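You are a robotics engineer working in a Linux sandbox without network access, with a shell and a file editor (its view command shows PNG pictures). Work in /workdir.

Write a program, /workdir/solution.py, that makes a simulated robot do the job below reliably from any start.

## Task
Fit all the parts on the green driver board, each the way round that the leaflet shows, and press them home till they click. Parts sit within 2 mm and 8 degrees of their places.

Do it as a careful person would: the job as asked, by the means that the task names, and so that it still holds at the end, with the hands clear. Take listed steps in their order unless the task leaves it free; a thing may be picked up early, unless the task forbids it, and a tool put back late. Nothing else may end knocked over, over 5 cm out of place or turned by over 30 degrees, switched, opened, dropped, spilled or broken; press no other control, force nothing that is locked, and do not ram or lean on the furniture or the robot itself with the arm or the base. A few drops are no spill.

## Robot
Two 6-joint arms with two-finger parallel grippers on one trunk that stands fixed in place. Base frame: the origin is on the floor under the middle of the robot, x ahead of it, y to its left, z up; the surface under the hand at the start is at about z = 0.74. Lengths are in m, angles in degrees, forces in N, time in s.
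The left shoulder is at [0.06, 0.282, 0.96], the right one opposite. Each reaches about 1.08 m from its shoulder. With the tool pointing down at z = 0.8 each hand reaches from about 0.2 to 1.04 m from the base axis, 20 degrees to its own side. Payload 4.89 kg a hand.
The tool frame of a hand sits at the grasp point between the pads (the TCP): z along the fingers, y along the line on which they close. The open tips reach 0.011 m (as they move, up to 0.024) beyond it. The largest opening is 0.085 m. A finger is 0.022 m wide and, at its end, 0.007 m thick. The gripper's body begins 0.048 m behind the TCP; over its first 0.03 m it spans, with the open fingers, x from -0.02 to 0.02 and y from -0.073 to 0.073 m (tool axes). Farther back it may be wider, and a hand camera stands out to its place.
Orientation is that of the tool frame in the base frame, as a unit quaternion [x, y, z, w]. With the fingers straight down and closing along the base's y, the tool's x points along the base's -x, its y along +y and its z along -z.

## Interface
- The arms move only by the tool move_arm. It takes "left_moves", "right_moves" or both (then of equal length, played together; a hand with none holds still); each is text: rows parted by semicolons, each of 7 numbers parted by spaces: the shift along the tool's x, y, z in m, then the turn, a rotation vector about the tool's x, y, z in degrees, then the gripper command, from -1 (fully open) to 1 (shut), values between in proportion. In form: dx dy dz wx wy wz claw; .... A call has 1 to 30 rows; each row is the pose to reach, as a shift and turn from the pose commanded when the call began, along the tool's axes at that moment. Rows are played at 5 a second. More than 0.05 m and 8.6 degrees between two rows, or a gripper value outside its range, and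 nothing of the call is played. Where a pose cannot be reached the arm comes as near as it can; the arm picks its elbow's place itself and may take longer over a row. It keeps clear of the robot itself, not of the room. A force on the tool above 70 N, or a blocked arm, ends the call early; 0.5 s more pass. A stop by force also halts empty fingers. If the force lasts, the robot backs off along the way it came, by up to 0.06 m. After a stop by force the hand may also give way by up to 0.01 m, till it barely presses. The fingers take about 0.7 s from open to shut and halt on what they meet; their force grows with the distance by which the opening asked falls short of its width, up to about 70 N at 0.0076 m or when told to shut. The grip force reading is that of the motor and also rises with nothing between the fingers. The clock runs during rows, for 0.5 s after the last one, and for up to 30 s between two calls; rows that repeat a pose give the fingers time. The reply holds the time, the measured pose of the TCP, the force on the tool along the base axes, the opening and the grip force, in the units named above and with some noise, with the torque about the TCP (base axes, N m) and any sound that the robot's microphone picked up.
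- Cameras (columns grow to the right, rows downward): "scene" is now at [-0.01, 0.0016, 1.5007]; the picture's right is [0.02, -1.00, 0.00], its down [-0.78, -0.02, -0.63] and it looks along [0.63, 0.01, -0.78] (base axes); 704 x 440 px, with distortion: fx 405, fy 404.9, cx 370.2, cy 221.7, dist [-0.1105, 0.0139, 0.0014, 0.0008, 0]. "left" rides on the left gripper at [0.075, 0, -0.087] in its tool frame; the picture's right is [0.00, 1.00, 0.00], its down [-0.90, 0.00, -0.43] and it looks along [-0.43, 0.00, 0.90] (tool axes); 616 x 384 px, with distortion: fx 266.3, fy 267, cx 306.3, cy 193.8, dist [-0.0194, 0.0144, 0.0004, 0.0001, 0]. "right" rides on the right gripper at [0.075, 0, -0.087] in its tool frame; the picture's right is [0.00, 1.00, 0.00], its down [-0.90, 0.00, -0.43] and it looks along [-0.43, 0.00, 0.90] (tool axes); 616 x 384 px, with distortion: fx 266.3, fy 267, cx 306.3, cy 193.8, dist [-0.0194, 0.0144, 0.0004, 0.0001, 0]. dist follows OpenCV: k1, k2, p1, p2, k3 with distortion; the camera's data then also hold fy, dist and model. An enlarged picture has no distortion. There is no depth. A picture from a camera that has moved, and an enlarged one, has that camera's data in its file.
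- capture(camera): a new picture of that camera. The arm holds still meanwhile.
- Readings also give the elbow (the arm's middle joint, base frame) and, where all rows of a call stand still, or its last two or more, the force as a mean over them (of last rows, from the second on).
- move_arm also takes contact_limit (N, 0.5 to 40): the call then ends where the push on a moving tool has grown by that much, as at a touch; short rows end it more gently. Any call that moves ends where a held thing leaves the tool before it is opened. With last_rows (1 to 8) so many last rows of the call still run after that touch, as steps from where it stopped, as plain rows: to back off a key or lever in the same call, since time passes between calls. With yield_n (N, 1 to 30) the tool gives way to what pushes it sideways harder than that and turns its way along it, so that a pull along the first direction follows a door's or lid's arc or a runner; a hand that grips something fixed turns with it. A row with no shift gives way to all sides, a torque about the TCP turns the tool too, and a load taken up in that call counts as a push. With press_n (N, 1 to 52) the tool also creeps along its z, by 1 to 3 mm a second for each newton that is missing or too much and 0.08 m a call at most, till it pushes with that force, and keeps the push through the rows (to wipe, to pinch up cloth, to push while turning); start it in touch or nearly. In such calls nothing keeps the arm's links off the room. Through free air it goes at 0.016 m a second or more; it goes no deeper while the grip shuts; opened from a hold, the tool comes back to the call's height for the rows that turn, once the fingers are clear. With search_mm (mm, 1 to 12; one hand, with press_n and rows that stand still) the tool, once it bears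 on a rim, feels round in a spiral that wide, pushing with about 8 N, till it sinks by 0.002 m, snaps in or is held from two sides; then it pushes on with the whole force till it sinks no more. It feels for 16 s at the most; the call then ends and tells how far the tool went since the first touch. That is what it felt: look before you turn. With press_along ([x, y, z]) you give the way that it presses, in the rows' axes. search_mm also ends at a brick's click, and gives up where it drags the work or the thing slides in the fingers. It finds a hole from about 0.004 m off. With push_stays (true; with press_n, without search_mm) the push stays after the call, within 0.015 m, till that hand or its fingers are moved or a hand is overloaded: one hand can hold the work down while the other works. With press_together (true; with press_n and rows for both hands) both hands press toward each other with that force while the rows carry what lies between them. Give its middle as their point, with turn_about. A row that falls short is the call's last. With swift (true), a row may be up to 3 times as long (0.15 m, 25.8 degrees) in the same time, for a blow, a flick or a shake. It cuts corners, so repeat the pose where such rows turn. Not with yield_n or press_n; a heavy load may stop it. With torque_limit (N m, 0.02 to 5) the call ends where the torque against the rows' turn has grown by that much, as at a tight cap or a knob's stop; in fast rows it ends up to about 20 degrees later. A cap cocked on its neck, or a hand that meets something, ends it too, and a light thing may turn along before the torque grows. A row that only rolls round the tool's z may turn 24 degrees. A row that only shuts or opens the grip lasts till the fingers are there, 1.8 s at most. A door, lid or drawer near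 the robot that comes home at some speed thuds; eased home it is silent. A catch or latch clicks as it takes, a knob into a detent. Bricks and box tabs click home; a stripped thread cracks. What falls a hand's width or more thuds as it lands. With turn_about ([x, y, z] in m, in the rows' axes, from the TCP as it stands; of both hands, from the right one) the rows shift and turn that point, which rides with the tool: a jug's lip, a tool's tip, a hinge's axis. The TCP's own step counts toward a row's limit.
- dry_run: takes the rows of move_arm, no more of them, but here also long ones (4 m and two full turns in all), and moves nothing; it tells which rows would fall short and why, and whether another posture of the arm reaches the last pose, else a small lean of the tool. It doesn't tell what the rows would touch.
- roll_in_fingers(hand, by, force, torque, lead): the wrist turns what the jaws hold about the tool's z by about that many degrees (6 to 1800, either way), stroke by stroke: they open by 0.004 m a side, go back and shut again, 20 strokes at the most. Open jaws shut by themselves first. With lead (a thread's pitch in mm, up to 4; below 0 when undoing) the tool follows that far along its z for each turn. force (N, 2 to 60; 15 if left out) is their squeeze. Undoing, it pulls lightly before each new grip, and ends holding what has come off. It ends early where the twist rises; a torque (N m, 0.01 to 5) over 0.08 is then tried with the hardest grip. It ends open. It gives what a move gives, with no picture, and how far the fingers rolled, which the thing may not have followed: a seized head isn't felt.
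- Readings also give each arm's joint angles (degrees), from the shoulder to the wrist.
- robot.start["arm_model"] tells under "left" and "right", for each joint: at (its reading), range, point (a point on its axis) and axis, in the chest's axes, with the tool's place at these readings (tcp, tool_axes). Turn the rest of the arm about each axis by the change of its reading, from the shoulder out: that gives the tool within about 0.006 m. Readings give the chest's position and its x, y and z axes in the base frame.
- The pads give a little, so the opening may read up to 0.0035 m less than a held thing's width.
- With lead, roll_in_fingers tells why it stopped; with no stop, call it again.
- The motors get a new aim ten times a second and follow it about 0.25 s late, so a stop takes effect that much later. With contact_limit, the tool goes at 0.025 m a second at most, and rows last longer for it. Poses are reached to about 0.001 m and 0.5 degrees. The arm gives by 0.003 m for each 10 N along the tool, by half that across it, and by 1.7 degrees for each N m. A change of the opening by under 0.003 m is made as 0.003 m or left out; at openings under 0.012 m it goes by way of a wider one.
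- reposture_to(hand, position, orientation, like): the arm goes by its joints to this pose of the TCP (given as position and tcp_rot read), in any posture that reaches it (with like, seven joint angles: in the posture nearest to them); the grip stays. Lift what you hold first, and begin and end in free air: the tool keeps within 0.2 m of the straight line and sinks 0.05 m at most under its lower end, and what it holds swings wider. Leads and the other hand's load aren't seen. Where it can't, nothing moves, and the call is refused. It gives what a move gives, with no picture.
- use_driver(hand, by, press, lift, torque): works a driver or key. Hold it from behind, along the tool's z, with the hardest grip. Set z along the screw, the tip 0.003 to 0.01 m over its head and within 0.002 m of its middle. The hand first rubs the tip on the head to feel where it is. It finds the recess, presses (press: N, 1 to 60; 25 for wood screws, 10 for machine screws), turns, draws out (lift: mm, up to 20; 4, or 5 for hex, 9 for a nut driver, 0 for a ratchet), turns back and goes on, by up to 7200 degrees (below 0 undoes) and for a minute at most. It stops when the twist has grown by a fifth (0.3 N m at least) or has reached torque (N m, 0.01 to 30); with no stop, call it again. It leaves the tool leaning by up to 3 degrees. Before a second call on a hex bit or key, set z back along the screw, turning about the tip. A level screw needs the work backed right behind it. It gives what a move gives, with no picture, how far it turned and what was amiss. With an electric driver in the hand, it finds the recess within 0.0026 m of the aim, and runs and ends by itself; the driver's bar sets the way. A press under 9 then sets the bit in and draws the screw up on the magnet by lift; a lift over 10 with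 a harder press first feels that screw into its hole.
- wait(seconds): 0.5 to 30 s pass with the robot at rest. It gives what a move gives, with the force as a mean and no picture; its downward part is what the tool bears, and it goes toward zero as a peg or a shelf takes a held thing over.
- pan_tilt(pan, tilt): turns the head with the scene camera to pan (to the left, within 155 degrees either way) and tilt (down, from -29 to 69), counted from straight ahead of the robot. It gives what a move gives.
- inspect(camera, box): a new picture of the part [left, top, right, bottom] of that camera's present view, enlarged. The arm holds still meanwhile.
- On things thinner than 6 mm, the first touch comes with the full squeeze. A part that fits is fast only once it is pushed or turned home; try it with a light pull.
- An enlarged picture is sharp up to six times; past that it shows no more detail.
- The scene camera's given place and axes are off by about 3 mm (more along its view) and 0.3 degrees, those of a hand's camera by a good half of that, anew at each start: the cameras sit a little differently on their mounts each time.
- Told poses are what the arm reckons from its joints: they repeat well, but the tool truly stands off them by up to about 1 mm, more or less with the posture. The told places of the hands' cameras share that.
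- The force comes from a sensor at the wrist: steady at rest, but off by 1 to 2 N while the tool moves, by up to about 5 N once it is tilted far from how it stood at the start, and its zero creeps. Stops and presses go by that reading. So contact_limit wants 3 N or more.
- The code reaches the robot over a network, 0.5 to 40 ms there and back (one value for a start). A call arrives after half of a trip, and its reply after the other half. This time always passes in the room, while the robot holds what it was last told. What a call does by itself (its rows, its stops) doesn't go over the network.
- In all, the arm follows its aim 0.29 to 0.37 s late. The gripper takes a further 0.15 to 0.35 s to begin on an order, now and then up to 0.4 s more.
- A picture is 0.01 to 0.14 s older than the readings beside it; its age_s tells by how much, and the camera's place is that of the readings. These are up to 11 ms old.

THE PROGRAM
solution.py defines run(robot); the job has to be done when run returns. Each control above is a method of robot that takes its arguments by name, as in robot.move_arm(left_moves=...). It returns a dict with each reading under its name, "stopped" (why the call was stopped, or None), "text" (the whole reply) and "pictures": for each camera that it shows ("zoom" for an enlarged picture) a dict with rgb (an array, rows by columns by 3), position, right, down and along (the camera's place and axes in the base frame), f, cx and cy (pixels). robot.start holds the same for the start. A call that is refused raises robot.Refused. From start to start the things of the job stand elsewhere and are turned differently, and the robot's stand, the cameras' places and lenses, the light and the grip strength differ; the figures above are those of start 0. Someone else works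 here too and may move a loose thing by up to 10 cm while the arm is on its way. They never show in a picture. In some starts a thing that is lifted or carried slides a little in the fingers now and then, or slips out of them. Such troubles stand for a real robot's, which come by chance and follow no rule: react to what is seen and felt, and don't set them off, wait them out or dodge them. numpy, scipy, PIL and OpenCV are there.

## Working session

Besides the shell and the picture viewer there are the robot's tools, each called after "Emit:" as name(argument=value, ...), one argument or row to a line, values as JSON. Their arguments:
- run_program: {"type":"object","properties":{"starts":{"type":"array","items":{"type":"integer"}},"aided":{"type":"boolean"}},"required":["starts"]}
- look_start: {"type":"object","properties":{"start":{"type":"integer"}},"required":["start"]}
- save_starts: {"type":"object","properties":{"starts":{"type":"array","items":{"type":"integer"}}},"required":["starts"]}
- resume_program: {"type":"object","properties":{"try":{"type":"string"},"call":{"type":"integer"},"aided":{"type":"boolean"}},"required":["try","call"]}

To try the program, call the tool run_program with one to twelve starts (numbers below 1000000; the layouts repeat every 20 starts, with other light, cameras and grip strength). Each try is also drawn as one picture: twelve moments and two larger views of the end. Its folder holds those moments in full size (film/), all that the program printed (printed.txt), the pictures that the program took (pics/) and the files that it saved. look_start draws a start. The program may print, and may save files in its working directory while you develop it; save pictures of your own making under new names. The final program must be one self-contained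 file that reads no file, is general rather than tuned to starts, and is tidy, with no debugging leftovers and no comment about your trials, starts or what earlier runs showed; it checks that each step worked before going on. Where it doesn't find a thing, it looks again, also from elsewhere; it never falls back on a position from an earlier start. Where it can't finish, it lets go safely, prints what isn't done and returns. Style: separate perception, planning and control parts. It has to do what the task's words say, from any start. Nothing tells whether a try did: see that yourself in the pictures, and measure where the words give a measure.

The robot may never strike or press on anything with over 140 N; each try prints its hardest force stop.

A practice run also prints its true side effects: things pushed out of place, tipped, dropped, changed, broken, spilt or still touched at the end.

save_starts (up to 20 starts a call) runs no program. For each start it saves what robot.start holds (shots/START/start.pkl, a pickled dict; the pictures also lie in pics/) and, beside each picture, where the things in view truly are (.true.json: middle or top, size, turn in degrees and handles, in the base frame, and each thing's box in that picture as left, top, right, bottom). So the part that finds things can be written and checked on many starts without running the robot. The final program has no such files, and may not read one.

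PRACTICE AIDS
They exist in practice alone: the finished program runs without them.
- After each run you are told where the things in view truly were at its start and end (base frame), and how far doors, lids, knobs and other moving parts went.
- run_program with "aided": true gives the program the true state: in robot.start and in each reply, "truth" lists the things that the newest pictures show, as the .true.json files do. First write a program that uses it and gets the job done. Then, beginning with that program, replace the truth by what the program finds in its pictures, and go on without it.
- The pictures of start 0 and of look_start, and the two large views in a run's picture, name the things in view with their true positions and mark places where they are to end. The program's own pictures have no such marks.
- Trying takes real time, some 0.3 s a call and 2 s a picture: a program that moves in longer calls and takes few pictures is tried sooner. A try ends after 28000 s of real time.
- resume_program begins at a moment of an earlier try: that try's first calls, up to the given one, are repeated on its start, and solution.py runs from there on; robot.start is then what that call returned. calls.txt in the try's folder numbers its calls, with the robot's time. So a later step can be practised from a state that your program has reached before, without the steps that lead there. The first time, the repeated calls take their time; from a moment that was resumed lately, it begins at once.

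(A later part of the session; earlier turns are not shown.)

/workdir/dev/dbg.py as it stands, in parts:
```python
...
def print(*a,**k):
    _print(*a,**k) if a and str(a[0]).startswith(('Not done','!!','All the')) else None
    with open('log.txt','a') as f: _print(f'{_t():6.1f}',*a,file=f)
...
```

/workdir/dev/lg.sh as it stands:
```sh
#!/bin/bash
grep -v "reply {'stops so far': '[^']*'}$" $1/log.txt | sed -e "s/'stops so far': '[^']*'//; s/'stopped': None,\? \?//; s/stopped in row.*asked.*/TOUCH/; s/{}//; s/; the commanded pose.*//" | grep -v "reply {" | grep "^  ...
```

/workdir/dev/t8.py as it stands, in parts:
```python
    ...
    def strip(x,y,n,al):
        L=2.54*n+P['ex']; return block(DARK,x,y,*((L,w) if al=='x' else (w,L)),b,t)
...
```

Emit:
run_program(
  starts=[0,4,8,12,15,7],
)

```text
start 0: the program ran to its end; ended at 1296 s after 643 calls; force stops 2, the hardest at 70 N; side effects: none; picture: runs/013_start0/film.png
truly, at the start (base frame, m): controller module middle [0.502, 0.258, 0.755], turned -17.0 degrees; red driver module middle [0.685, -0.128, 0.755], turned 110.0 degrees; red driver module middle [0.794, -0.024, 0.755], turned 119.0 degrees; red driver module middle [0.766, -0.179, 0.755], turned 72.0 degrees; display module middle [0.484, 0.167, 0.746], turned -105.0 degrees; blue relay middle [0.696, 0.218, 0.756], turned 76.0 degrees; blue relay middle [0.77, 0.28, 0.756], turned 128.0 degrees; yellow blade fuse middle [0.705, 0.36, 0.75], turned 103.0 degrees; green terminal plug middle [0.749, -0.125, 0.754], turned -36.0 degrees; green terminal plug middle [0.786, 0.034, 0.754], turned -151.0 degrees; green terminal plug middle [0.816, -0.214, 0.754], turned -129.0 degrees; orange terminal plug middle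 [0.626, 0.207, 0.753], turned 66.0 degrees; black knob middle [0.527, -0.044, 0.755], turned -117.0 degrees; black knob middle [0.419, -0.05, 0.747], turned 174.0 degrees; teal t-shirt middle [0.655, 0.529, 0.779], its own corners (two of the hem, then the upper outer ends) [[0.65, 0.449, 0.746], [0.632, 0.524, 0.745], [0.753, 0.546, 0.745], [0.582, 0.468, 0.747]], the middle of its top edge [0.708, 0.621, 0.746], 17% lying open; white basket middle [0.665, 0.52, 0.78], turned 0.0 degrees
truly, at the end (base frame, m): controller module middle [0.615, 0.124, 0.777], turned -89.0 degrees; red driver module middle [0.668, -0.031, 0.781], turned -89.0 degrees; red driver module middle [0.667, 0.009, 0.781], turned -89.0 degrees; red driver module middle [0.666, 0.049, 0.781], turned -89.0 degrees; display module middle [0.616, 0.054, 0.776], turned -89.0 degrees; blue relay middle [0.706, 0.097, 0.782], turned 91.0 degrees; blue relay middle [0.665, 0.097, 0.782], turned 91.0 degrees; yellow blade fuse middle [0.665, 0.143, 0.779], turned 91.0 degrees; green terminal plug middle [0.71, 0.049, 0.779], turned -89.0 degrees; green terminal plug middle [0.711, -0.031, 0.779], turned -89.0 degrees; green terminal plug middle [0.711, 0.01, 0.779], turned -88.0 degrees; orange terminal plug middle [0.709, 0.144, 0.779], turned -89.0 degrees; black knob middle [0.617, 0.004, 0.784], turned -112.0 degrees; black knob middle [0.618, -0.034, 0.784], turned 175.0 degrees; teal t-shirt middle [0.655, 0.529, 0.779], its own corners (two of the hem, then the upper outer ends) [[0.65, 0.449, 0.746], [0.632, 0.524, 0.745], [0.753, 0.546, 0.745], [0.582, 0.468, 0.747]], the middle of its top edge [0.708, 0.621, 0.746], 17% lying open; folded teal t-shirt middle [0.666, -0.387, 0.771], turned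 -89.0 degrees
All the parts are home.

start 4: the program ran to its end; ended at 2110 s after 1037 calls; force stops 0; side effects: none; picture: runs/013_start4/film.png
truly, at the start (base frame, m): controller module middle [0.576, 0.179, 0.746], turned -76.0 degrees; red driver module middle [0.873, -0.064, 0.755], turned 15.0 degrees; red driver module middle [0.895, -0.12, 0.755], turned 25.0 degrees; red driver module middle [0.749, -0.287, 0.755], turned -114.0 degrees; display module middle [0.543, 0.12, 0.746], turned -15.0 degrees; blue relay middle [0.809, 0.152, 0.756], turned 136.0 degrees; blue relay middle [0.828, 0.233, 0.756], turned -118.0 degrees; yellow blade fuse middle [0.714, 0.27, 0.75], turned -80.0 degrees; green terminal plug middle [0.863, -0.199, 0.754], turned -171.0 degrees; green terminal plug middle [0.779, -0.22, 0.754], turned -45.0 degrees; orange terminal plug middle [0.867, 0.058, 0.753], turned -83.0 degrees; black knob middle [0.654, 0.022, 0.755], turned -71.0 degrees; black knob middle [0.648, -0.264, 0.755], turned 6.0 degrees; teal t-shirt middle [0.755, 0.479, 0.779], its own corners (two of the hem, then the upper outer ends) [[0.75, 0.398, 0.746], [0.732, 0.474, 0.745], [0.853, 0.495, 0.745], [0.682, 0.418, 0.747]], the middle of its top edge [0.808, 0.571, 0.746], 17% lying open; white basket middle [0.765, 0.47, 0.78], turned 0.0 degrees; green driver board middle [0.76, 0.005, 0.767], turned -90.0 degrees
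truly, at the end (base frame, m): controller module middle [0.716, 0.073, 0.777], turned -89.0 degrees; red driver module middle [0.767, -0.003, 0.781], turned -89.0 degrees; red driver module middle [0.768, -0.083, 0.781], turned -89.0 degrees; red driver module middle [0.767, -0.043, 0.781], turned -89.0 degrees; display module middle [0.717, 0.002, 0.776], turned -89.0 degrees; blue relay middle [0.767, 0.045, 0.782], turned 91.0 degrees; blue relay middle [0.806, 0.045, 0.782], turned -90.0 degrees; yellow blade fuse middle [0.766, 0.091, 0.779], turned 91.0 degrees; green terminal plug middle [0.811, -0.083, 0.78], turned -90.0 degrees; orange terminal plug middle [0.81, 0.092, 0.779], turned -90.0 degrees; black knob middle [0.717, -0.048, 0.784], turned -77.0 degrees; black knob middle [0.718, -0.086, 0.784], turned 56.0 degrees
All the parts are home.

start 8: the program ran to its end; ended at 3417 s after 1736 calls; force stops 0; side effects: none; picture: runs/013_start8/film.png
truly, at the start (base frame, m): controller module middle [0.564, 0.233, 0.755], turned -115.0 degrees; red driver module middle [0.695, -0.055, 0.759], turned -90.0 degrees; red driver module middle [0.857, -0.161, 0.755], turned 118.0 degrees; display module middle [0.595, 0.397, 0.754], turned -15.0 degrees; blue relay middle [0.801, 0.278, 0.756], turned 59.0 degrees; blue relay middle [0.801, 0.391, 0.756], turned 172.0 degrees; yellow blade fuse middle [0.786, 0.334, 0.75], turned -48.0 degrees; green terminal plug middle [0.812, -0.106, 0.754], turned 96.0 degrees; green terminal plug middle [0.82, 0.084, 0.754], turned 79.0 degrees; green terminal plug middle [0.726, -0.137, 0.754], turned 161.0 degrees; orange terminal plug middle [0.834, 0.288, 0.753], turned -16.0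 degrees; black knob middle [0.602, 0.032, 0.755], turned 42.0 degrees; black knob middle [0.609, -0.111, 0.755], turned -166.0 degrees; folded teal t-shirt middle [0.715, -0.337, 0.771], turned -89.0 degrees; folded teal t-shirt middle [0.718, -0.333, 0.75], turned -91.0 degrees; green driver board middle [0.71, 0.105, 0.767], turned -90.0 degrees
truly, at the end (base frame, m): controller module middle [0.664, 0.173, 0.777], turned -89.0 degrees; red driver module middle [0.717, 0.058, 0.781], turned -89.0 degrees; red driver module middle [0.718, 0.018, 0.781], turned -89.0 degrees; red driver module middle [0.716, 0.098, 0.781], turned -88.0 degrees; display module middle [0.665, 0.103, 0.776], turned -89.0 degrees; blue relay middle [0.754, 0.147, 0.782], turned 92.0 degrees; blue relay middle [0.715, 0.146, 0.782], turned -89.0 degrees; yellow blade fuse middle [0.713, 0.192, 0.779], turned -89.0 degrees; green terminal plug middle [0.761, 0.059, 0.78], turned -88.0 degrees; green terminal plug middle [0.762, 0.019, 0.78], turned -88.0 degrees; green terminal plug middle [0.76, 0.1, 0.78], turned -88.0 degrees; orange terminal plug middle [0.757, 0.193, 0.78], turned -88.0 degrees; black knob middle [0.667, 0.053, 0.784], turned 49.0 degrees; black knob middle [0.668, 0.015, 0.784], turned -168.0 degrees
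All the parts are home.

start 12: the program ran to its end; ended at 2641 s after 1432 calls; force stops 0; side effects: none; picture: runs/013_start12/film.png
truly, at the start (base frame, m): controller module middle [0.485, 0.246, 0.755], turned -71.0 degrees; red driver module middle [0.633, -0.052, 0.755], turned 4.0 degrees; red driver module middle [0.59, -0.07, 0.755], turned -7.0 degrees; red driver module middle [0.595, -0.159, 0.759], turned -90.0 degrees; display module middle [0.456, 0.324, 0.753], turned -67.0 degrees; blue relay middle [0.627, 0.275, 0.756], turned -94.0 degrees; blue relay middle [0.692, 0.382, 0.756], turned -153.0 degrees; yellow blade fuse middle [0.546, 0.422, 0.747], turned 94.0 degrees; green terminal plug middle [0.735, -0.078, 0.754], turned -88.0 degrees; green terminal plug middle [0.738, -0.114, 0.754], turned 127.0 degrees; green terminal plug middle [0.576, -0.117, 0.754], turned 55.0 degrees; orange terminal plug middle [0.739, 0.32, 0.753], turned -35.0 degrees; black knob middle [0.407, 0.132, 0.748], turned -83.0 degrees; black knob middle [0.484, -0.181, 0.755], turned -25.0 degrees; folded teal t-shirt middle [0.615, -0.337, 0.771], turned -89.0 degrees; folded teal t-shirt middle [0.618, -0.333, 0.75], turned -91.0 degrees
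truly, at the end (base frame, m): controller module middle [0.568, 0.173, 0.777], turned -90.0 degrees; red driver module middle [0.619, 0.017, 0.781], turned -90.0 degrees; red driver module middle [0.619, 0.097, 0.781], turned -90.0 degrees; red driver module middle [0.619, 0.057, 0.781], turned -90.0 degrees; display module middle [0.569, 0.103, 0.776], turned -90.0 degrees; blue relay middle [0.659, 0.145, 0.782], turned -90.0 degrees; blue relay middle [0.619, 0.145, 0.782], turned -90.0 degrees; yellow blade fuse middle [0.618, 0.191, 0.78], turned 91.0 degrees; green terminal plug middle [0.662, 0.057, 0.78], turned -89.0 degrees; green terminal plug middle [0.663, 0.017, 0.78], turned -89.0 degrees; green terminal plug middle [0.663, 0.097, 0.78], turned -90.0 degrees; orange terminal plug middle [0.396, 0.384, 0.75], turned -90.0 degrees; black knob middle [0.569, 0.053, 0.784], turned -124.0 degrees; black knob middle [0.569, 0.015, 0.784], turned -23.0 degrees; teal t-shirt middle [0.605, 0.579, 0.779], its own corners (two of the hem, then the upper outer ends) [[0.6, 0.498, 0.746], [0.582, 0.574, 0.745], [0.703, 0.595, 0.745], [0.532, 0.518, 0.747]], the middle of its top edge [0.658, 0.671, 0.746], 17% lying open; folded teal t-shirt middle [0.615, -0.337, 0.771], turned -89.0 degrees
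Not done: orange plug (6 V IN).

start 15: the program ran to its end; ended at 1022 s after 489 calls; force stops 0; side effects: none; picture: runs/013_start15/film.png
truly, at the start (base frame, m): controller module middle [0.534, 0.115, 0.755], turned 33.0 degrees; red driver module middle [0.791, -0.09, 0.755], turned 102.0 degrees; red driver module middle [0.691, -0.155, 0.755], turned -1.0 degrees; red driver module middle [0.623, -0.275, 0.755], turned 57.0 degrees; display module middle [0.575, 0.319, 0.75], turned -144.0 degrees; blue relay middle [0.659, 0.217, 0.756], turned 18.0 degrees; blue relay middle [0.718, 0.244, 0.756], turned -151.0 degrees; yellow blade fuse middle [0.651, 0.322, 0.747], turned 83.0 degrees; green terminal plug middle [0.657, -0.153, 0.754], turned -164.0 degrees; green terminal plug middle [0.6, -0.162, 0.754], turned 152.0 degrees; green terminal plug middle [0.614, -0.23, 0.754], turned 16.0 degrees; orange terminal plug middle [0.783, 0.123, 0.753], turned 80.0 degrees; black knob middle [0.559, -0.198, 0.755], turned 28.0 degrees; black knob middle [0.509, -0.238, 0.755], turned 180.0 degrees; folded teal t-shirt middle [0.665, -0.437, 0.771], turned -89.0 degrees; green driver board middle [0.66, 0.005, 0.767], turned -90.0 degrees
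truly, at the end (base frame, m): controller module middle [0.619, 0.073, 0.777], turned -90.0 degrees; red driver module middle [0.669, -0.003, 0.781], turned -90.0 degrees; red driver module middle [0.669, -0.083, 0.781], turned -90.0 degrees; red driver module middle [0.669, -0.043, 0.781], turned -90.0 degrees; display module middle [0.619, 0.003, 0.777], turned -90.0 degrees; blue relay middle [0.709, 0.045, 0.782], turned 90.0 degrees; blue relay middle [0.669, 0.045, 0.782], turned -90.0 degrees; yellow blade fuse middle [0.669, 0.091, 0.78], turned 91.0 degrees; green terminal plug middle [0.713, -0.003, 0.78], turned -89.0 degrees; green terminal plug middle [0.713, -0.083, 0.781], turned -89.0 degrees; green terminal plug middle [0.713, -0.043, 0.779], turned -90.0 degrees; orange terminal plug middle [0.713, 0.091, 0.78], turned -90.0 degrees; black knob middle [0.619, -0.085, 0.784], turned 31.0 degrees; black knob middle [0.619, -0.047, 0.784], turned 174.0 degrees; teal t-shirt middle [0.655, 0.479, 0.779], its own corners (two of the hem, then the upper outer ends) [[0.65, 0.398, 0.746], [0.632, 0.474, 0.745], [0.753, 0.495, 0.745], [0.582, 0.418, 0.747]], the middle of its top edge [0.708, 0.571, 0.746], 17% lying open; folded teal t-shirt middle [0.665, -0.437, 0.771], turned -89.0 degrees
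All the parts are home.

start 7: the program ran to its end; ended at 2481 s after 1377 calls; force stops 0; side effects: none; picture: runs/013_start7/film.png
truly, at the start (base frame, m): controller module middle [0.531, 0.085, 0.755], turned -101.0 degrees; red driver module middle [0.635, -0.084, 0.755], turned 75.0 degrees; red driver module middle [0.761, -0.039, 0.755], turned 93.0 degrees; red driver module middle [0.762, -0.171, 0.755], turned 146.0 degrees; blue relay middle [0.796, 0.249, 0.756], turned -26.0 degrees; blue relay middle [0.776, 0.373, 0.756], turned -5.0 degrees; yellow blade fuse middle [0.742, 0.339, 0.75], turned -113.0 degrees; green terminal plug middle [0.79, 0.072, 0.754], turned 69.0 degrees; green terminal plug middle [0.792, 0.015, 0.754], turned -93.0 degrees; green terminal plug middle [0.799, -0.154, 0.754], turned -117.0 degrees; orange terminal plug middle [0.777, 0.176, 0.753], turned 138.0 degrees; black knob middle [0.528, -0.035, 0.755], turned 123.0 degrees; black knob middle [0.451, -0.162, 0.748], turned -105.0 degrees; teal t-shirt middle [0.655, 0.579, 0.779], its own corners (two of the hem, then the upper outer ends) [[0.65, 0.498, 0.746], [0.632, 0.574, 0.745], [0.753, 0.595, 0.745], [0.582, 0.518, 0.747]], the middle of its top edge [0.708, 0.671, 0.746], 17% lying open; white basket middle [0.665, 0.57, 0.78], turned 0.0 degrees; folded teal t-shirt middle [0.665, -0.337, 0.771], turned -89.0 degrees
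truly, at the end (base frame, m): controller module middle [0.617, 0.174, 0.777], turned -90.0 degrees; red driver module middle [0.666, 0.057, 0.781], turned -90.0 degrees; red driver module middle [0.666, 0.097, 0.781], turned -90.0 degrees; red driver module middle [0.666, 0.017, 0.781], turned -91.0 degrees; display module middle [0.616, 0.104, 0.776], turned -90.0 degrees; blue relay middle [0.707, 0.145, 0.782], turned -90.0 degrees; blue relay middle [0.666, 0.145, 0.782], turned 90.0 degrees; yellow blade fuse middle [0.667, 0.191, 0.779], turned 90.0 degrees; green terminal plug middle [0.71, 0.017, 0.779], turned -90.0 degrees; green terminal plug middle [0.71, 0.057, 0.779], turned -90.0 degrees; green terminal plug middle [0.71, 0.098, 0.78], turned -90.0 degrees; orange terminal plug middle [0.711, 0.191, 0.779], turned -90.0 degrees; black knob middle [0.616, 0.054, 0.784], turned 119.0 degrees; black knob middle [0.616, 0.016, 0.784], turned -56.0 degrees; teal t-shirt middle [0.655, 0.579, 0.779], its own corners (two of the hem, then the upper outer ends) [[0.65, 0.498, 0.746], [0.632, 0.574, 0.745], [0.753, 0.595, 0.745], [0.582, 0.518, 0.747]], the middle of its top edge [0.708, 0.671, 0.746], 17% lying open; folded teal t-shirt middle [0.665, -0.337, 0.771], turned -89.0 degrees
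All the parts are home.
```

```bash
cd /workdir; for s in 0 4 8 12 15 7; do echo "--- $s"; grep "== FIT" runs/013_start$s/log.txt | awk '{printf "%s:%s%s%s ", int($1), substr($4,1,4), ($(NF-2)=="True"?"":"!FAIL"), ""} END {print ""}'; grep -c "left the tool" runs/013_start$s/log.txt; done; dev/lg.sh runs/013_start15 150 | head -120
```

```text
--- 0
100:cont 181:driv 234:driv 352:driv 485:disp 566:rela 796:rela 965:fuse 1017:gree 1097:gree 1165:gree 1237:oran 1266:knob 1292:knob 
2
--- 4
803:cont 941:driv 1005:driv 1153:driv 1216:disp 1426:rela 1713:rela 1770:fuse 1817:gree 1886:gree 1935:gree 1986:oran 2073:knob 2106:knob 
0
--- 8
106:cont 168:driv 198:driv 264:driv 538:disp 637:rela 1547:rela!FAIL 2287:fuse!FAIL 2340:gree 2429:gree 2532:gree 2577:oran 2608:knob 2654:knob 2969:rela 3413:fuse 
1
--- 12
239:cont 303:driv 731:driv 867:driv 932:disp 994:rela 1754:rela 1829:fuse 1877:gree 2020:gree 2077:gree 2317:oran!FAIL 2358:knob 2393:knob 2633:oran!FAIL 
4
--- 15
107:cont 170:driv 293:driv 356:driv 423:disp 485:rela 645:rela 725:fuse 773:gree 820:gree 874:gree 948:oran 980:knob 1018:knob 
0
--- 7
113:cont 180:driv 250:driv 317:driv 379:disp 461:rela 545:rela 747:fuse 807:gree 865:gree 955:gree 1027:oran 1807:knob!FAIL 2209:knob 2476:knob 
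0
   3.1 board [661.2, 3.7, 739.6] d001 0.9
  11.2 things 14 G168,-58 G160,-5 B-212,-1 G235,-45 R161,26 R281,-40 B-241,61 D240,-156 Y-317,-6 B-113,-127 D202,-108 O-119,121 R100,130 B-315,-85 d00
  16.6 fix 0.91 [1.72, -1.22, -1.24] d003
  18.7   opening 0 0.0 44.6 [-0.2, 0.2, -0.2]
  21.1   lower [0.0, 0.3, 7.7] [0.1, 0.3, -0.4] touch
  35.5 calibrate [1.14, -0.99, -1.2] [0.01, -0.04, -0.01] off [-0.2, -0.65] board [660.5, 4.35, 739.7] d004
  35.5 table right 739.7
  43.5 fix 0.91 [0.18, 0.06, -0.02] d005
  45.9   opening 0 0.0 40.8 [0.2, 0.3, -0.1]
  48.2   lower [-0.1, -0.1, 7.9] [0.1, 0.1, 0.4] touch
  61.1 calibrate [0.97, 0.55, -0.25] [0.12, -0.05, 0.01] off [-0.18, 0.66] board [660.69, 5.7, 739.6] d006
  61.1 table left 739.6
  66.9 recognise controller q 0.69 at [-110.5, -126.1, 15.3] off [0.5, 0.4, -2.0] up [-0.01, 0.01, 1.0] d007 2.9
  66.9 PLAN controller CONTROLLER ('left', 'seat', 'w', 18, '', 'lean', 0.0, 0.0, 'cam', 0.0, 'up', [0.0, 0.0, 1.0], 'to', [619.0, 72.0, 772.0], 'cost
  72.5   confirm (([0.04, -0.12, -0.0], [-0.0, 0.0, 0.2]), 0.78) d008
  75.9   lower [-0.4, 0.05, 0.25] [0.1, -0.1, 0.2] 
  77.4   opening 0 18.0 57.1 [0.0, 0.0, 0.1]
  82.2   in hand ([1.76, 0.02, 0.0], [0.0, 0.0, 0.0]) 0.51 d009
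  82.2   board ([-0.06, 0.25, -0.0], [-0.0, 0.0, -0.0]) 0.79 d010
  84.3   lower [0.23, 0.33, 5.6] [0.3, -0.1, 0.0] touch
  91.9   STOP left stopped in row 8 (left hand): it sank and bears again, or is held from two sides
  91.9   press 25 3 [-0.57, -0.56, 3.51] [-0.7, -0.6, 0.9] 18.0 {'the left tool went since the first touch': [-0.0008, -0.0008, -0.0017]}
  93.2   opening 24.0 23.6 0.2 [0.1, 0.1, -0.1]
 101.5   lower [0.34, 0.36, 5.55] [-0.4, 0.2, 0.5] touch
 103.8   press 25  [0.94, 0.86, 4.15] [-4.1, 5.9, 24.8] 0.0 
 106.1   heard snap
 106.1   press 38  [0.74, 0.46, 1.25] [-10.1, 4.8, 39.4] 0.0 
 107.2   press_home True
 107.2 == FIT controller CONTROLLER True call 59
 119.1 recognise driver q 0.83 at [96.6, 131.4, 16.4] off [-0.0, 5.3, -1.0] up [0.96, -0.0, -0.28] d011 1.3
 119.1 PLAN driver BASE ('right', 'table', 'w', 20.6, '', 'lean', 31.0, 63.0, 'cam', -0.5, 'up', [0.21, 0.0, 0.98], 'to', [446.0, 3.0, 741.0], 'cost',
 122.8   confirm (([0.35, -1.75, 0.0], [0.0, 0.0, -0.4]), 0.8) d012
 126.2   lower [-0.23, 0.18, 0.75] [-1.0, -0.6, 2.5] touch
 127.8   opening 0 20.9 56.2 [-0.9, -0.3, 2.3]
 132.6   in hand ([1.17, 0.0, 0.0], [0.0, 0.0, -0.0]) 0.33 d013
 135.2   lower [0.66, -0.57, 4.19] [0.3, -1.4, -2.2] touch
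 136.5   opening 26.9 26.8 0.1 [0.0, -1.3, -2.7]
 137.7 PLAN driver BASE ('left', 'seat', 'w', 8.8, '', 'lean', 0.0, 0.0, 'cam', 0.0, 'up', [0.0, 0.0, 1.0], 'to', [669.0, -2.0, 772.0], 'cost', 0.49) 
 147.5   confirm (([0.99, -2.28, 0.0], [-0.0, -0.0, 0.1]), 0.68) d014
 150.9   lower [0.19, -0.36, 0.8] [-0.1, -0.1, -0.2] 
 152.4   opening 0 8.8 57.0 [-0.2, 0.2, -0.2]
 155.2   in hand ([0.08, -0.01, -0.0], [0.0, 0.0, -0.0]) 0.51 d015
 155.2   board ([0.18, -0.06, -0.0], [-0.0, 0.0, 0.1]) 0.73 d016
 157.5   lower [-0.5, -0.53, 5.4] [0.0, 0.0, 0.6] touch
 168.0   heard snap
 168.0   STOP left stopped in row 8 (left hand): it sank and bears again, or is held from two sides
 168.0   press 25 3 [1.7, 0.17, -0.12] [0.4, 0.8, 0.9] 8.8 {'the left tool went since the first touch': [0.002, 0.0003, -0.0051]}
 169.8   opening 14.8 14.8 0.1 [-0.2, 0.1, -0.6]
 170.9 == FIT driver BASE True call 86
 183.6 recognise driver q 0.69 at [161.2, 30.4, 16.1] off [3.1, 2.0, -1.3] up [0.96, -0.0, -0.29] d017 1.3
 189.6 recognise green plug q 0.83 at [159.3, -4.1, 14.7] off [-0.5, 2.4, -2.7] up [0.0, 1.0, 0.0] d018 0.9
 189.6 PLAN driver SHOULDER ('right', 'table', 'w', 20.6, '', 'lean', 3.0, 4.0, 'cam', -0.1, 'up', [0.96, 0.0, -0.28], 'to', [436.0, -205.0, 750.0], '
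 192.9   confirm (([0.38, 0.06, 0.0], [-0.0, -0.0, 0.0]), 0.77) d019
 196.3   lower [0.71, 0.09, 1.03] [0.2, 0.5, 1.7] 
 197.9   opening 0 20.9 56.9 [-0.2, -0.4, 2.5]
 200.8   in hand ([0.34, -0.0, 0.0], [-0.0, 0.0, -0.0]) 0.56 d020
 203.1   lower [0.38, -0.03, 4.21] [-0.1, 0.5, 0.3] touch
 204.4   opening 26.9 26.8 0.1 [-0.2, 0.5, -0.2]
 211.4 recognise driver q 0.77 at [282.2, -38.7, 16.5] off [-0.4, 1.1, -0.9] up [0.96, 0.0, -0.29] d021 1.2
 211.4 PLAN driver SHOULDER ('right', 'table', 'w', 20.6, '', 'lean', 3.0, 4.0, 'cam', -0.1, 'up', [0.96, 0.0, -0.28], 'to', [441.0, -284.0, 750.0], '
 215.5   confirm (([0.36, 0.73, 0.0], [-0.0, 0.0, -0.0]), 0.74) d022
 218.9   lower [-0.57, 0.15, 0.83] [-0.4, 0.6, 1.5] 
 220.2   opening 0 20.9 56.9 [-0.8, 0.8, 3.5]
 222.8   in hand ([0.09, 0.0, 0.0], [-0.0, -0.0, 0.0]) 0.59 d023
 225.1   lower [0.78, -0.56, 4.64] [-0.5, 0.3, 0.1] touch
 226.4   opening 26.9 26.8 0.0 [-0.7, 0.8, -0.4]
 233.1 recognise driver q 0.61 at [281.2, -214.5, 8.3] off [-0.1, 1.2, -0.8] up [0.96, -0.0, -0.29] d024 1.2
 233.1 PLAN driver SHOULDER ('right', 'table', 'w', 20.6, '', 'lean', 32.0, 63.0, 'cam', -0.5, 'up', [0.21, 0.0, 0.98], 'to', [446.0, -277.0, 741.0], 
 239.9   confirm (([-0.95, -1.7, 0.0], [0.0, -0.0, -0.1]), 0.76) d025
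 243.3   lower [-0.45, -0.06, 0.89] [-1.5, -0.8, 1.4] touch
 244.8   opening 0 20.9 56.9 [-1.0, -0.5, 2.2]
 249.4   in hand ([0.66, 0.0, 0.0], [0.0, 0.0, -0.0]) 0.33 d026
 252.0   lower [0.87, 0.35, 4.01] [-0.4, -1.1, -2.6] touch
 253.3   opening 26.9 26.8 0.1 [-0.3, -1.3, -2.9]
 254.4 PLAN driver SHOULDER ('right', 'seat', 'w', 8.8, '', 'lean', 0.0, 0.0, 'cam', 0.0, 'up', [0.0, 0.0, 1.0], 'to', [669.0, -42.0, 772.0], 'cost', 
 259.0   confirm (([1.34, -3.78, 0.0], [-0.0, -0.0, 0.3]), 0.68) d027
 262.4   lower [0.25, -0.26, -0.79] [0.0, 0.6, 0.0] 
 263.9   opening 0 8.8 56.3 [0.0, 0.4, -0.2]
 267.5   in hand ([-0.06, 0.0, -0.0], [-0.0, 0.0, 0.0]) 0.48 d028
 267.5   board ([-0.09, -1.59, 0.0], [-0.0, 0.0, -0.1]) 0.65 d029
 270.1   lower [0.41, -0.13, 5.31] [0.0, 0.5, -0.3] touch
 278.5   STOP right stopped in row 8 (right hand): it sank and bears again, or is held from two sides
 278.5   press 25 3 [0.7, 1.17, 4.93] [0.3, 0.2, 1.6] 8.8 {'the right tool went since the first touch': [0.0003, 0.0014, -0.0003]}
 279.6   in hand ([-0.05, 0.01, -0.0], [-0.0, 0.0, 0.0]) 0.42 d030
 279.6   board ([-0.1, 0.26, 0.0], [0.0, 0.0, -0.0]) 0.67 d031
 281.9   lower [0.06, 0.02, 5.31] [-0.4, 0.4, 0.3] touch
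 291.0   heard snap
 291.0   STOP right stopped in row 8 (right hand): it sank and bears again, or is held from two sides
 291.0   press 25 4 [0.66, 1.32, 0.03] [-0.1, -0.5, 1.7] 8.8 {'the right tool went since the first touch': [0.0004, 0.0014, -0.005]}
 292.3   opening 14.8 14.8 0.0 [-0.5, -0.1, -0.1]
 293.4 == FIT driver SHOULDER True call 148
 299.3 recognise driver q 0.51 at [209.0, -214.2, 7.6] off [0.4, 0.1, -1.1] up [0.96, -0.0, -0.29] d032 3.2
 299.3 PLAN driver ELBOW ('left', 'table', 'w', 20.6, '', 'lean', 32.0, 63.0, 'cam', -0.5, 'up', [0.21, 0.0, 0.98], 'to', [445.0, -68.0, 741.0], 'cost
 312.3   confirm (([1.19, 1.23, 0.0], [0.0, -0.0, -0.1]), 0.74) d033
 315.7   lower [0.58, -0.17, 0.72] [0.0, -0.9, 0.6] 
 317.3   opening 0 20.9 56.5 [-0.3, -0.8, 3.2]
 322.3   in hand ([-1.15, -0.01, 0.0], [-0.0, 0.0, -0.0]) 0.62 d034
 324.7   lower [-0.51, 0.23, 4.46] [-0.7, 1.3, -0.9] touch
 326.7   opening 26.9 26.8 0.1 [-0.7, 1.1, -1.5]
 327.9 PLAN driver ELBOW ('right', 'seat', 'w', 8.8, '', 'lean', 0.0, 0.0, 'cam', 0.0, 'up', [0.0, 0.0, 1.0], 'to', [669.0, -83.0, 772.0], 'cost', 0.4
 336.2   confirm (([-1.02, -1.94, -0.0], [0.0, -0.0, -0.2]), 0.68) d035
 339.6   lower [0.45, -0.22, 0.11] [0.1, -0.2, 0.2] 
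 341.1   opening 0 8.8 56.8 [0.3, -0.4, 0.0]
 344.1   in hand ([0.44, 0.01, -0.0], [-0.0, -0.0, 0.0]) 0.46 d036
 344.1   board ([0.11, -0.08, 0.0], [-0.0, 0.0, 0.1]) 0.58 d037
 346.4   lower [0.45, 0.09, 5.1] [0.7, 0.0, 0.0] touch
 353.6   heard snap
 353.6   STOP right stopped in row 8 (right hand): it sank and bears again, or is held from two sides
 353.6   press 25 3 [-0.14, -0.81, -0.02] [-0.3, 0.6, 0.9] 8.8 {'the right tool went since the first touch': [-0.0004, -0.0007, -0.005]}
 355.7   opening 14.8 14.8 0.0 [0.3, 0.4, 0.0]
 356.8 == FIT driver ELBOW True call 174
 367.9 recognise display q 0.84 at [-315.3, -84.3, 9.1] off [0.8, 1.0, -0.2] up [0.01, 0.33, 0.94] d038 3.2
 367.9 PLAN display DISPLAY ('left', 'table', 'w', 27.9, '', 'lean', 41.0, 60.0, 'cam', 0.7, 'up', [0.0, 0.0, 1.0], 'to', [445.0, 284.0, 740.0], 'cost
 377.2   confirm (([0.98, -0.4, -0.0], [-0.0, -0.0, 0.1]), 0.61) d039
 380.7   lower [0.21, 0.21, 0.48] [-0.1, -0.6, 1.7] 
 382.2   opening 0 28.1 57.0 [-0.5, -3.0, 3.3]
 386.7   in hand ([-0.15, -0.01, 0.44], [0.0, -5.2, -0.0]) 0.58 d040
 389.4   lower [0.04, -0.01, 4.71] [-0.3, -0.5, -1.1] touch
 390.7   opening 34.1 34.7 0.0 [-0.6, -0.2, -1.2]
 391.8 PLAN display DISPLAY ('left', 'seat', 'w', 27.9, '', 'lean', 0.0, 0.0, 'cam', -0.0, 'up', [0.0, 0.0, 1.0], 'to', [619.0, 2.0, 772.0], 'cost', 0
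```

```bash
cd /workdir; cat > dev/lg.py <<'E'
import sys,re
d=sys.argv[1]; a=float(sys.argv[2]) if len(sys.argv)>2 else 0; b=float(sys.argv[3]) if len(sys.argv)>3 else 1e9
brief=len(sys.argv)>4
import glob
d=glob.glob('/workdir/runs/%03d_start%s'%(int(d.split('_')[0]),d.split('_')[1]))[0]
last=None; out=[]
for l in open(d+'/log.txt'):
    m=re.match(r' *([\d.]+) (.*)',l)
    if not m: out.append('\n'+l.rstrip()); continue
    t=float(m[1]); s=m[2]
    if not a<=t<=b: continue
    if 'it sank and bears' in s: continue
    s=re.sub(r"\{'the \w+ tool went since the first touch': \[.*\]\}",'',s)
    s=re.sub(r"stopped in row \d+ \(\w+ hand\): ",'',s)
    s=s.replace("'",'').replace(', ',',').replace('-0.0,','0,').replace('-0.0]','0]').replace('.0,',',').replace('.0]',']').replace('recognise','rec').replace('opening','op').replace('confirm','cf').replace('in hand','ih').replace('lean,','').replace('cost,','c').replace('((','(')
    if s.startswith('  op'): s='  '+' '.join(s.split()[:3])
    if s.startswith('things'): s=s if not brief else ' '.join(s.split()[:2]+s.split()[-1:])
    if brief and s.startswith(('  board','  ih')): continue
    s=s[:200]
    if s.startswith('  '): out.append(' |'+s.strip())
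    else: out.append('\n%d %s'%(t,s))
print(''.join(out))
E
python dev/lg.py 13_4 60 810 b
```

```text
63 calibrate [0.11,-0.39,-3.02] [0.13,-0.13,0] off [0.84,-0.35] board [759.51,4.39,740] d006
63 table left 740.0
72 rec controller q 0.62 at [-174.4,-183.4,6.2] off [-0.3,-0.8,-2.9] up [-0.08,0.01,-1] d007 3.1
72 PLAN controller CONTROLLER (left,table,w,18,,1,1,cam,0,up,[-0.08,0.01,-1],to,[603,212,761],c0.75) 1.8 |cf ([0.03,-0.23,0],[0,0,-0.2]),0.9) d008 |lower [0.32,-0.21,0.4] [0,-0.2,2.1] |op 0 17.9 |lower [-0.16,0.29,4.1] [0.4,-0.7,0.3] touch |op 23.9 23.9
101 rec controller q 0.74 at [-210.1,-156.8,14.3] off [-0.1,-0.3,-1.1] up [-0.08,0.01,-1] d010 2.9
101 PLAN controller CONTROLLER (left,table,w,18,,65,50,cam,0.9,up,[0.94,0,0.34],to,[537,214,760],c4.74) 4.6 |cf ([0.22,-0.84,0],[0,0,-0.1]),0.85) d011 |lower [-0.15,0.16,2.32] [-1.3,-0.8,0.7] touch |op 0 17.9 |lower [-0.08,-0.35,6] [0.2,-0.1,1.6] touch |op 23.9 23.9
137 rec relay q 0.9 at [-228,68.1,16.2] off [-2.7,10.9,-0.9] up [1,0,0] d013 3.2
146 rec display q 0.83 at [-116,-216.3,5.7] off [-1.8,-0.7,-3.4] up [-0.01,0,1] d014 3.2
155 rec relay q 0.85 at [-147.1,48.8,16.6] off [-4.6,1.8,-0.5] up [1,0,0] d015 3.1
163 rec relay q 0.46 at [-211.5,-224,1.5] off [-9.2,1.7,-21.9] up [0.3,-0.03,0.95] d016 7.8
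181 things 14 d017
186 strays [] d018
192 rec controller q 0.76 at [-209.1,-236.6,6.7] off [-0.1,2.8,-2.3] up [0,0.01,1] d019 3.3
192 PLAN controller CONTROLLER (left,seat,w,18,,0,0,cam,0,up,[0,0,1],to,[717,70,772],c0.45) 0.2 |cf ([-0.25,0.07,0],[0,0,-0.1]),0.76) d020 |lower [-0.42,-0.4,0.1] [0.1,-0.2,0.3] |op 0 17.9 |lower [1.27,-0.67,6.11] [0.4,0.1,-0.3] touch |press 25 3 [0.37,-0.17,4.83] [0,0.1,1.1] 17.9 |lower [1.24,-0.34,6.3] [1,-0.3,0.3] touch |press 25 4 [0.84,0.36,5.32] [-0.3,-0.2,1.5] 17.9 |lower [1.12,-0.32,6.1] [0.2,-0.4,-0.6] touch |press 25 5 [0.32,-0.02,4.01] [-0.1,0,1.5] 17.9 |lower [0.8,-0.2,2.87] [0.4,-0.2,0.4] touch |op 23.9 23.7
257 things 14 d027
262 strays [] d028 |PUT DOWN
268 rec controller q 0.78 at [-0.2,-215.5,7.2] off [-0.4,2,-1.8] up [-0.01,-0.03,1] d029 3.6
268 PLAN controller CONTROLLER (right,seat,w,18,,0,0,cam,0,up,[0,0,1],to,[717,70,772],c0.4) 0.2 |cf ([0.71,1.07,0],[0,0,-0.3]),0.75) d030 |lower [0.04,0.05,0.1] [0.4,0.4,0.2] |op 0 17.9 |lower [-0.23,-0.42,5.99] [0.6,0.4,0.7] touch |press 25 3 [-1.13,-0.32,4.27] [0.6,0.6,1.2] 17.9 |lower [-0.39,0.13,6.2] [0.3,0,0.4] touch |press 25 4 [-1.09,-1.26,5.28] [0.2,0.7,0.7] 17.9 |lower [0,0.54,6.2] [0.7,0.2,-0.1] touch |press 25 5 [-0.6,0.33,4.98] [1.3,0.5,0.8] 17.9 |lower [0.3,0.2,2.9] [0.5,0.3,0.5] touch |op 23.9 23.9
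333 things 14 d037
339 strays [] d038 |PUT DOWN
345 rec controller q 0.8 at [0.5,-215.3,7.4] off [-0.7,1.7,-1.6] up [0,-0.03,1] d039 3.6
345 PLAN controller CONTROLLER (right,seat,w,18,,0,0,cam,0,up,[0,0,1],to,[718,71,772],c0.4) 0.2 |cf ([0.47,1.15,0],[0,0,-0.3]),0.81) d040 |lower [0.05,0.16,0.2] [0.8,0.2,0.3] |op 0 17.9 |lower [0.93,-0.26,5.6] [1.5,-0.4,0.2] touch |press 25 3 [1.03,0.84,4.69] [0.5,0.2,1.7] 17.9 |lower [1.01,-0.07,6.1] [1.8,0.6,0.5] touch |press 25 4 [0.71,-0.77,5.01] [1.5,-0.3,1.2] 17.9 |lower [0.63,0.24,5.7] [1.5,0,-0.4] touch |press 25 5 [1.04,1.04,5.09] [0.5,-0.4,1.5] 17.9 |lower [0.3,0,2.92] [1,-0.1,1] touch |op 23.9 23.7
418 things 14 d047
423 strays [] d048 |PUT DOWN
429 rec controller q 0.8 at [0.8,-215.5,6.9] off [0.1,1.9,-2.1] up [0,-0.03,1] d049 2.9
429 PLAN controller CONTROLLER (right,seat,w,18,,0,0,cam,0,up,[0,0,1],to,[718,71,772],c0.4) 0.1 |cf ([0.2,1.18,0],[0,0,-0.2]),0.78) d050 |lower [-0.1,-0.32,0.3] [0.8,0.1,0.4] |op 0 17.9 |lower [0.83,0.05,6.87] [1.7,0.3,0.3] touch |press 25 3 [0.13,-0.26,4.99] [2.1,0.7,0.9] 17.9 |lower [0.89,-0.14,6.37] [1.8,0.3,0.6] touch |press 25 4 [0.39,0.06,4.99] [1.3,-0.3,1.8] 17.9 |lower [0.37,0.45,6.38] [1.4,0.3,0.7] touch |press 25 5 [-0.12,-0.75,5.5] [0.8,-0.3,1] 17.9 |lower [-0.1,-0.1,2.95] [1.3,0.5,0.5] touch |op 23.9 23.9
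497 things 14 d057
502 strays [] d058 |PUT DOWN
507 rec controller q 0.8 at [1.2,-216.2,7.3] off [0,2.1,-1.7] up [0,-0.03,1] d059 2.8
507 PLAN controller CONTROLLER (right,seat,w,18,,0,0,cam,0,up,[0,0,1],to,[718,71,772],c0.4) 0.2 |cf ([0.7,1.13,0],[0,0,-0.2]),0.8) d060 |lower [-0.53,0.96,0.51] [1,0.2,0.5] |op 0 17.9 |lower [1.07,-0.2,5.79] [1.7,0.5,0.5] touch |press 25 3 [0.98,1.1,4.68] [2,0.5,1.8] 17.9 |lower [1.09,0.2,6.09] [1.7,0,1.2] touch |press 25 4 [0.48,1.21,4.89] [1.1,1.1,1.7] 17.9 |lower [1.1,0.06,6.09] [2.2,0.4,0.9] touch |press 25 5 [1,1.06,4.88] [-2.6,-0.5,4.9] 17.9 |lower [0,0.2,2.84] [1.4,0.2,0.9] touch |op 23.9 23.9
582 things 14 d067
586 strays [] d068 |PUT DOWN
592 rec controller q 0.71 at [1.3,-216,7.9] off [-0.6,1.7,-1.1] up [-0.03,-0.04,1] d069 2.8
592 PLAN controller CONTROLLER (right,seat,w,18,,3,0,cam,0,up,[0,0,1],to,[717,71,772],c0.4) 0.1 |cf ([0.54,1.42,0],[0,0,-0.8]),0.78) d070 |lower [0.3,-0.04,0.37] [1,0.3,0.5] |op 0 17.9 |lower [0.63,-0.15,6.82] [1.3,-0.2,1.1] touch |press 25 3 [-0.16,1.65,4.82] [0,0.2,2.9] 17.9 |lower [0.67,0.34,6.92] [1.5,0.6,0.7] touch |press 25 4 [0.08,0.54,5.35] [2.3,0.9,1] 17.9 |lower [0.58,0.37,7.12] [1.7,-0.3,0.9] touch |press 25 5 [-0.12,2.77,5.61] [0.7,0.9,1.2] 17.9 |lower [0,-0.2,4.92] [1.4,-0.1,0.6] touch |op 23.9 23.7
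667 things 14 d077
672 strays [] d078 |PUT DOWN
677 rec controller q 0.7 at [2.6,-217.1,8.2] off [-0.5,1.8,-0.8] up [-0.03,-0.05,1] d079 2.8
677 PLAN controller CONTROLLER (right,seat,w,18,,3,0,cam,0,up,[0,0,1],to,[717,71,772],c0.4) 0.1 |cf ([0.91,1.64,0],[0,0,-0.8]),0.77) d080 |lower [0.12,-0.49,-0.11] [1.5,0.6,0.4] |op 0 17.9 |lower [0.32,0.04,7.19] [1.8,0.4,0.5] touch |press 25 3 [0.43,2.53,4.67] [1,0.3,1.9] 17.9 |lower [0.41,0.58,7.09] [1.2,0.7,0.6] touch |press 25 4 [-0.28,1.58,5.09] [1,1,1.6] 17.9 |lower [0.56,0.13,6.69] [1.8,0.7,0.4] touch |press 25 5 [-0.34,1.53,5.29] [0.6,1.3,1.9] 17.9 |lower [0.3,-0.2,4.7] [1.4,0.6,0.8] touch |op 23.9 23.7
750 things 14 d087
755 strays [] d088 |PUT DOWN
760 rec controller q 0.79 at [2.5,-215.8,7.1] off [-0.8,1.4,-1.9] up [0,-0.03,1] d089 2.7
760 PLAN controller CONTROLLER (right,seat,w,18,,0,0,cam,0,up,[0,0,1],to,[717,71,772],c0.39) 0.1 |cf ([0.44,1.52,0],[0,0,-0.2]),0.81) d090 |lower [-0.05,0.15,-0.2] [1.4,0.6,0.9] |op 0 17.9 |lower [0.68,0.21,6.69] [2.1,0.4,0.8] touch |press 25 3 [0.88,0.9,3.78] [1.2,0.3,2.6] 17.9 |op 23.9 23.7 |lower [0.13,0.64,5] [1.6,0.7,1.6] touch |press 25  [0.53,1.44,4.4] [-3.9,1.7,24.4] 0.0 |heard snap |press 38  [0.23,0.24,0.6] [-8,-5.8,37] 0.0 |press_home True
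803 == FIT controller CONTROLLER True call 400
809 rec driver q 0.72 at [125.3,134.2,15.4] off [3.3,2,-1.6] up [0.96,0,-0.29] d093 1.3
809 PLAN driver BASE (right,table,w,20.6,,3,4,cam,-0.1,up,[0.96,0,-0.28],to,[536,-141,750],c0.86) 0.9
```

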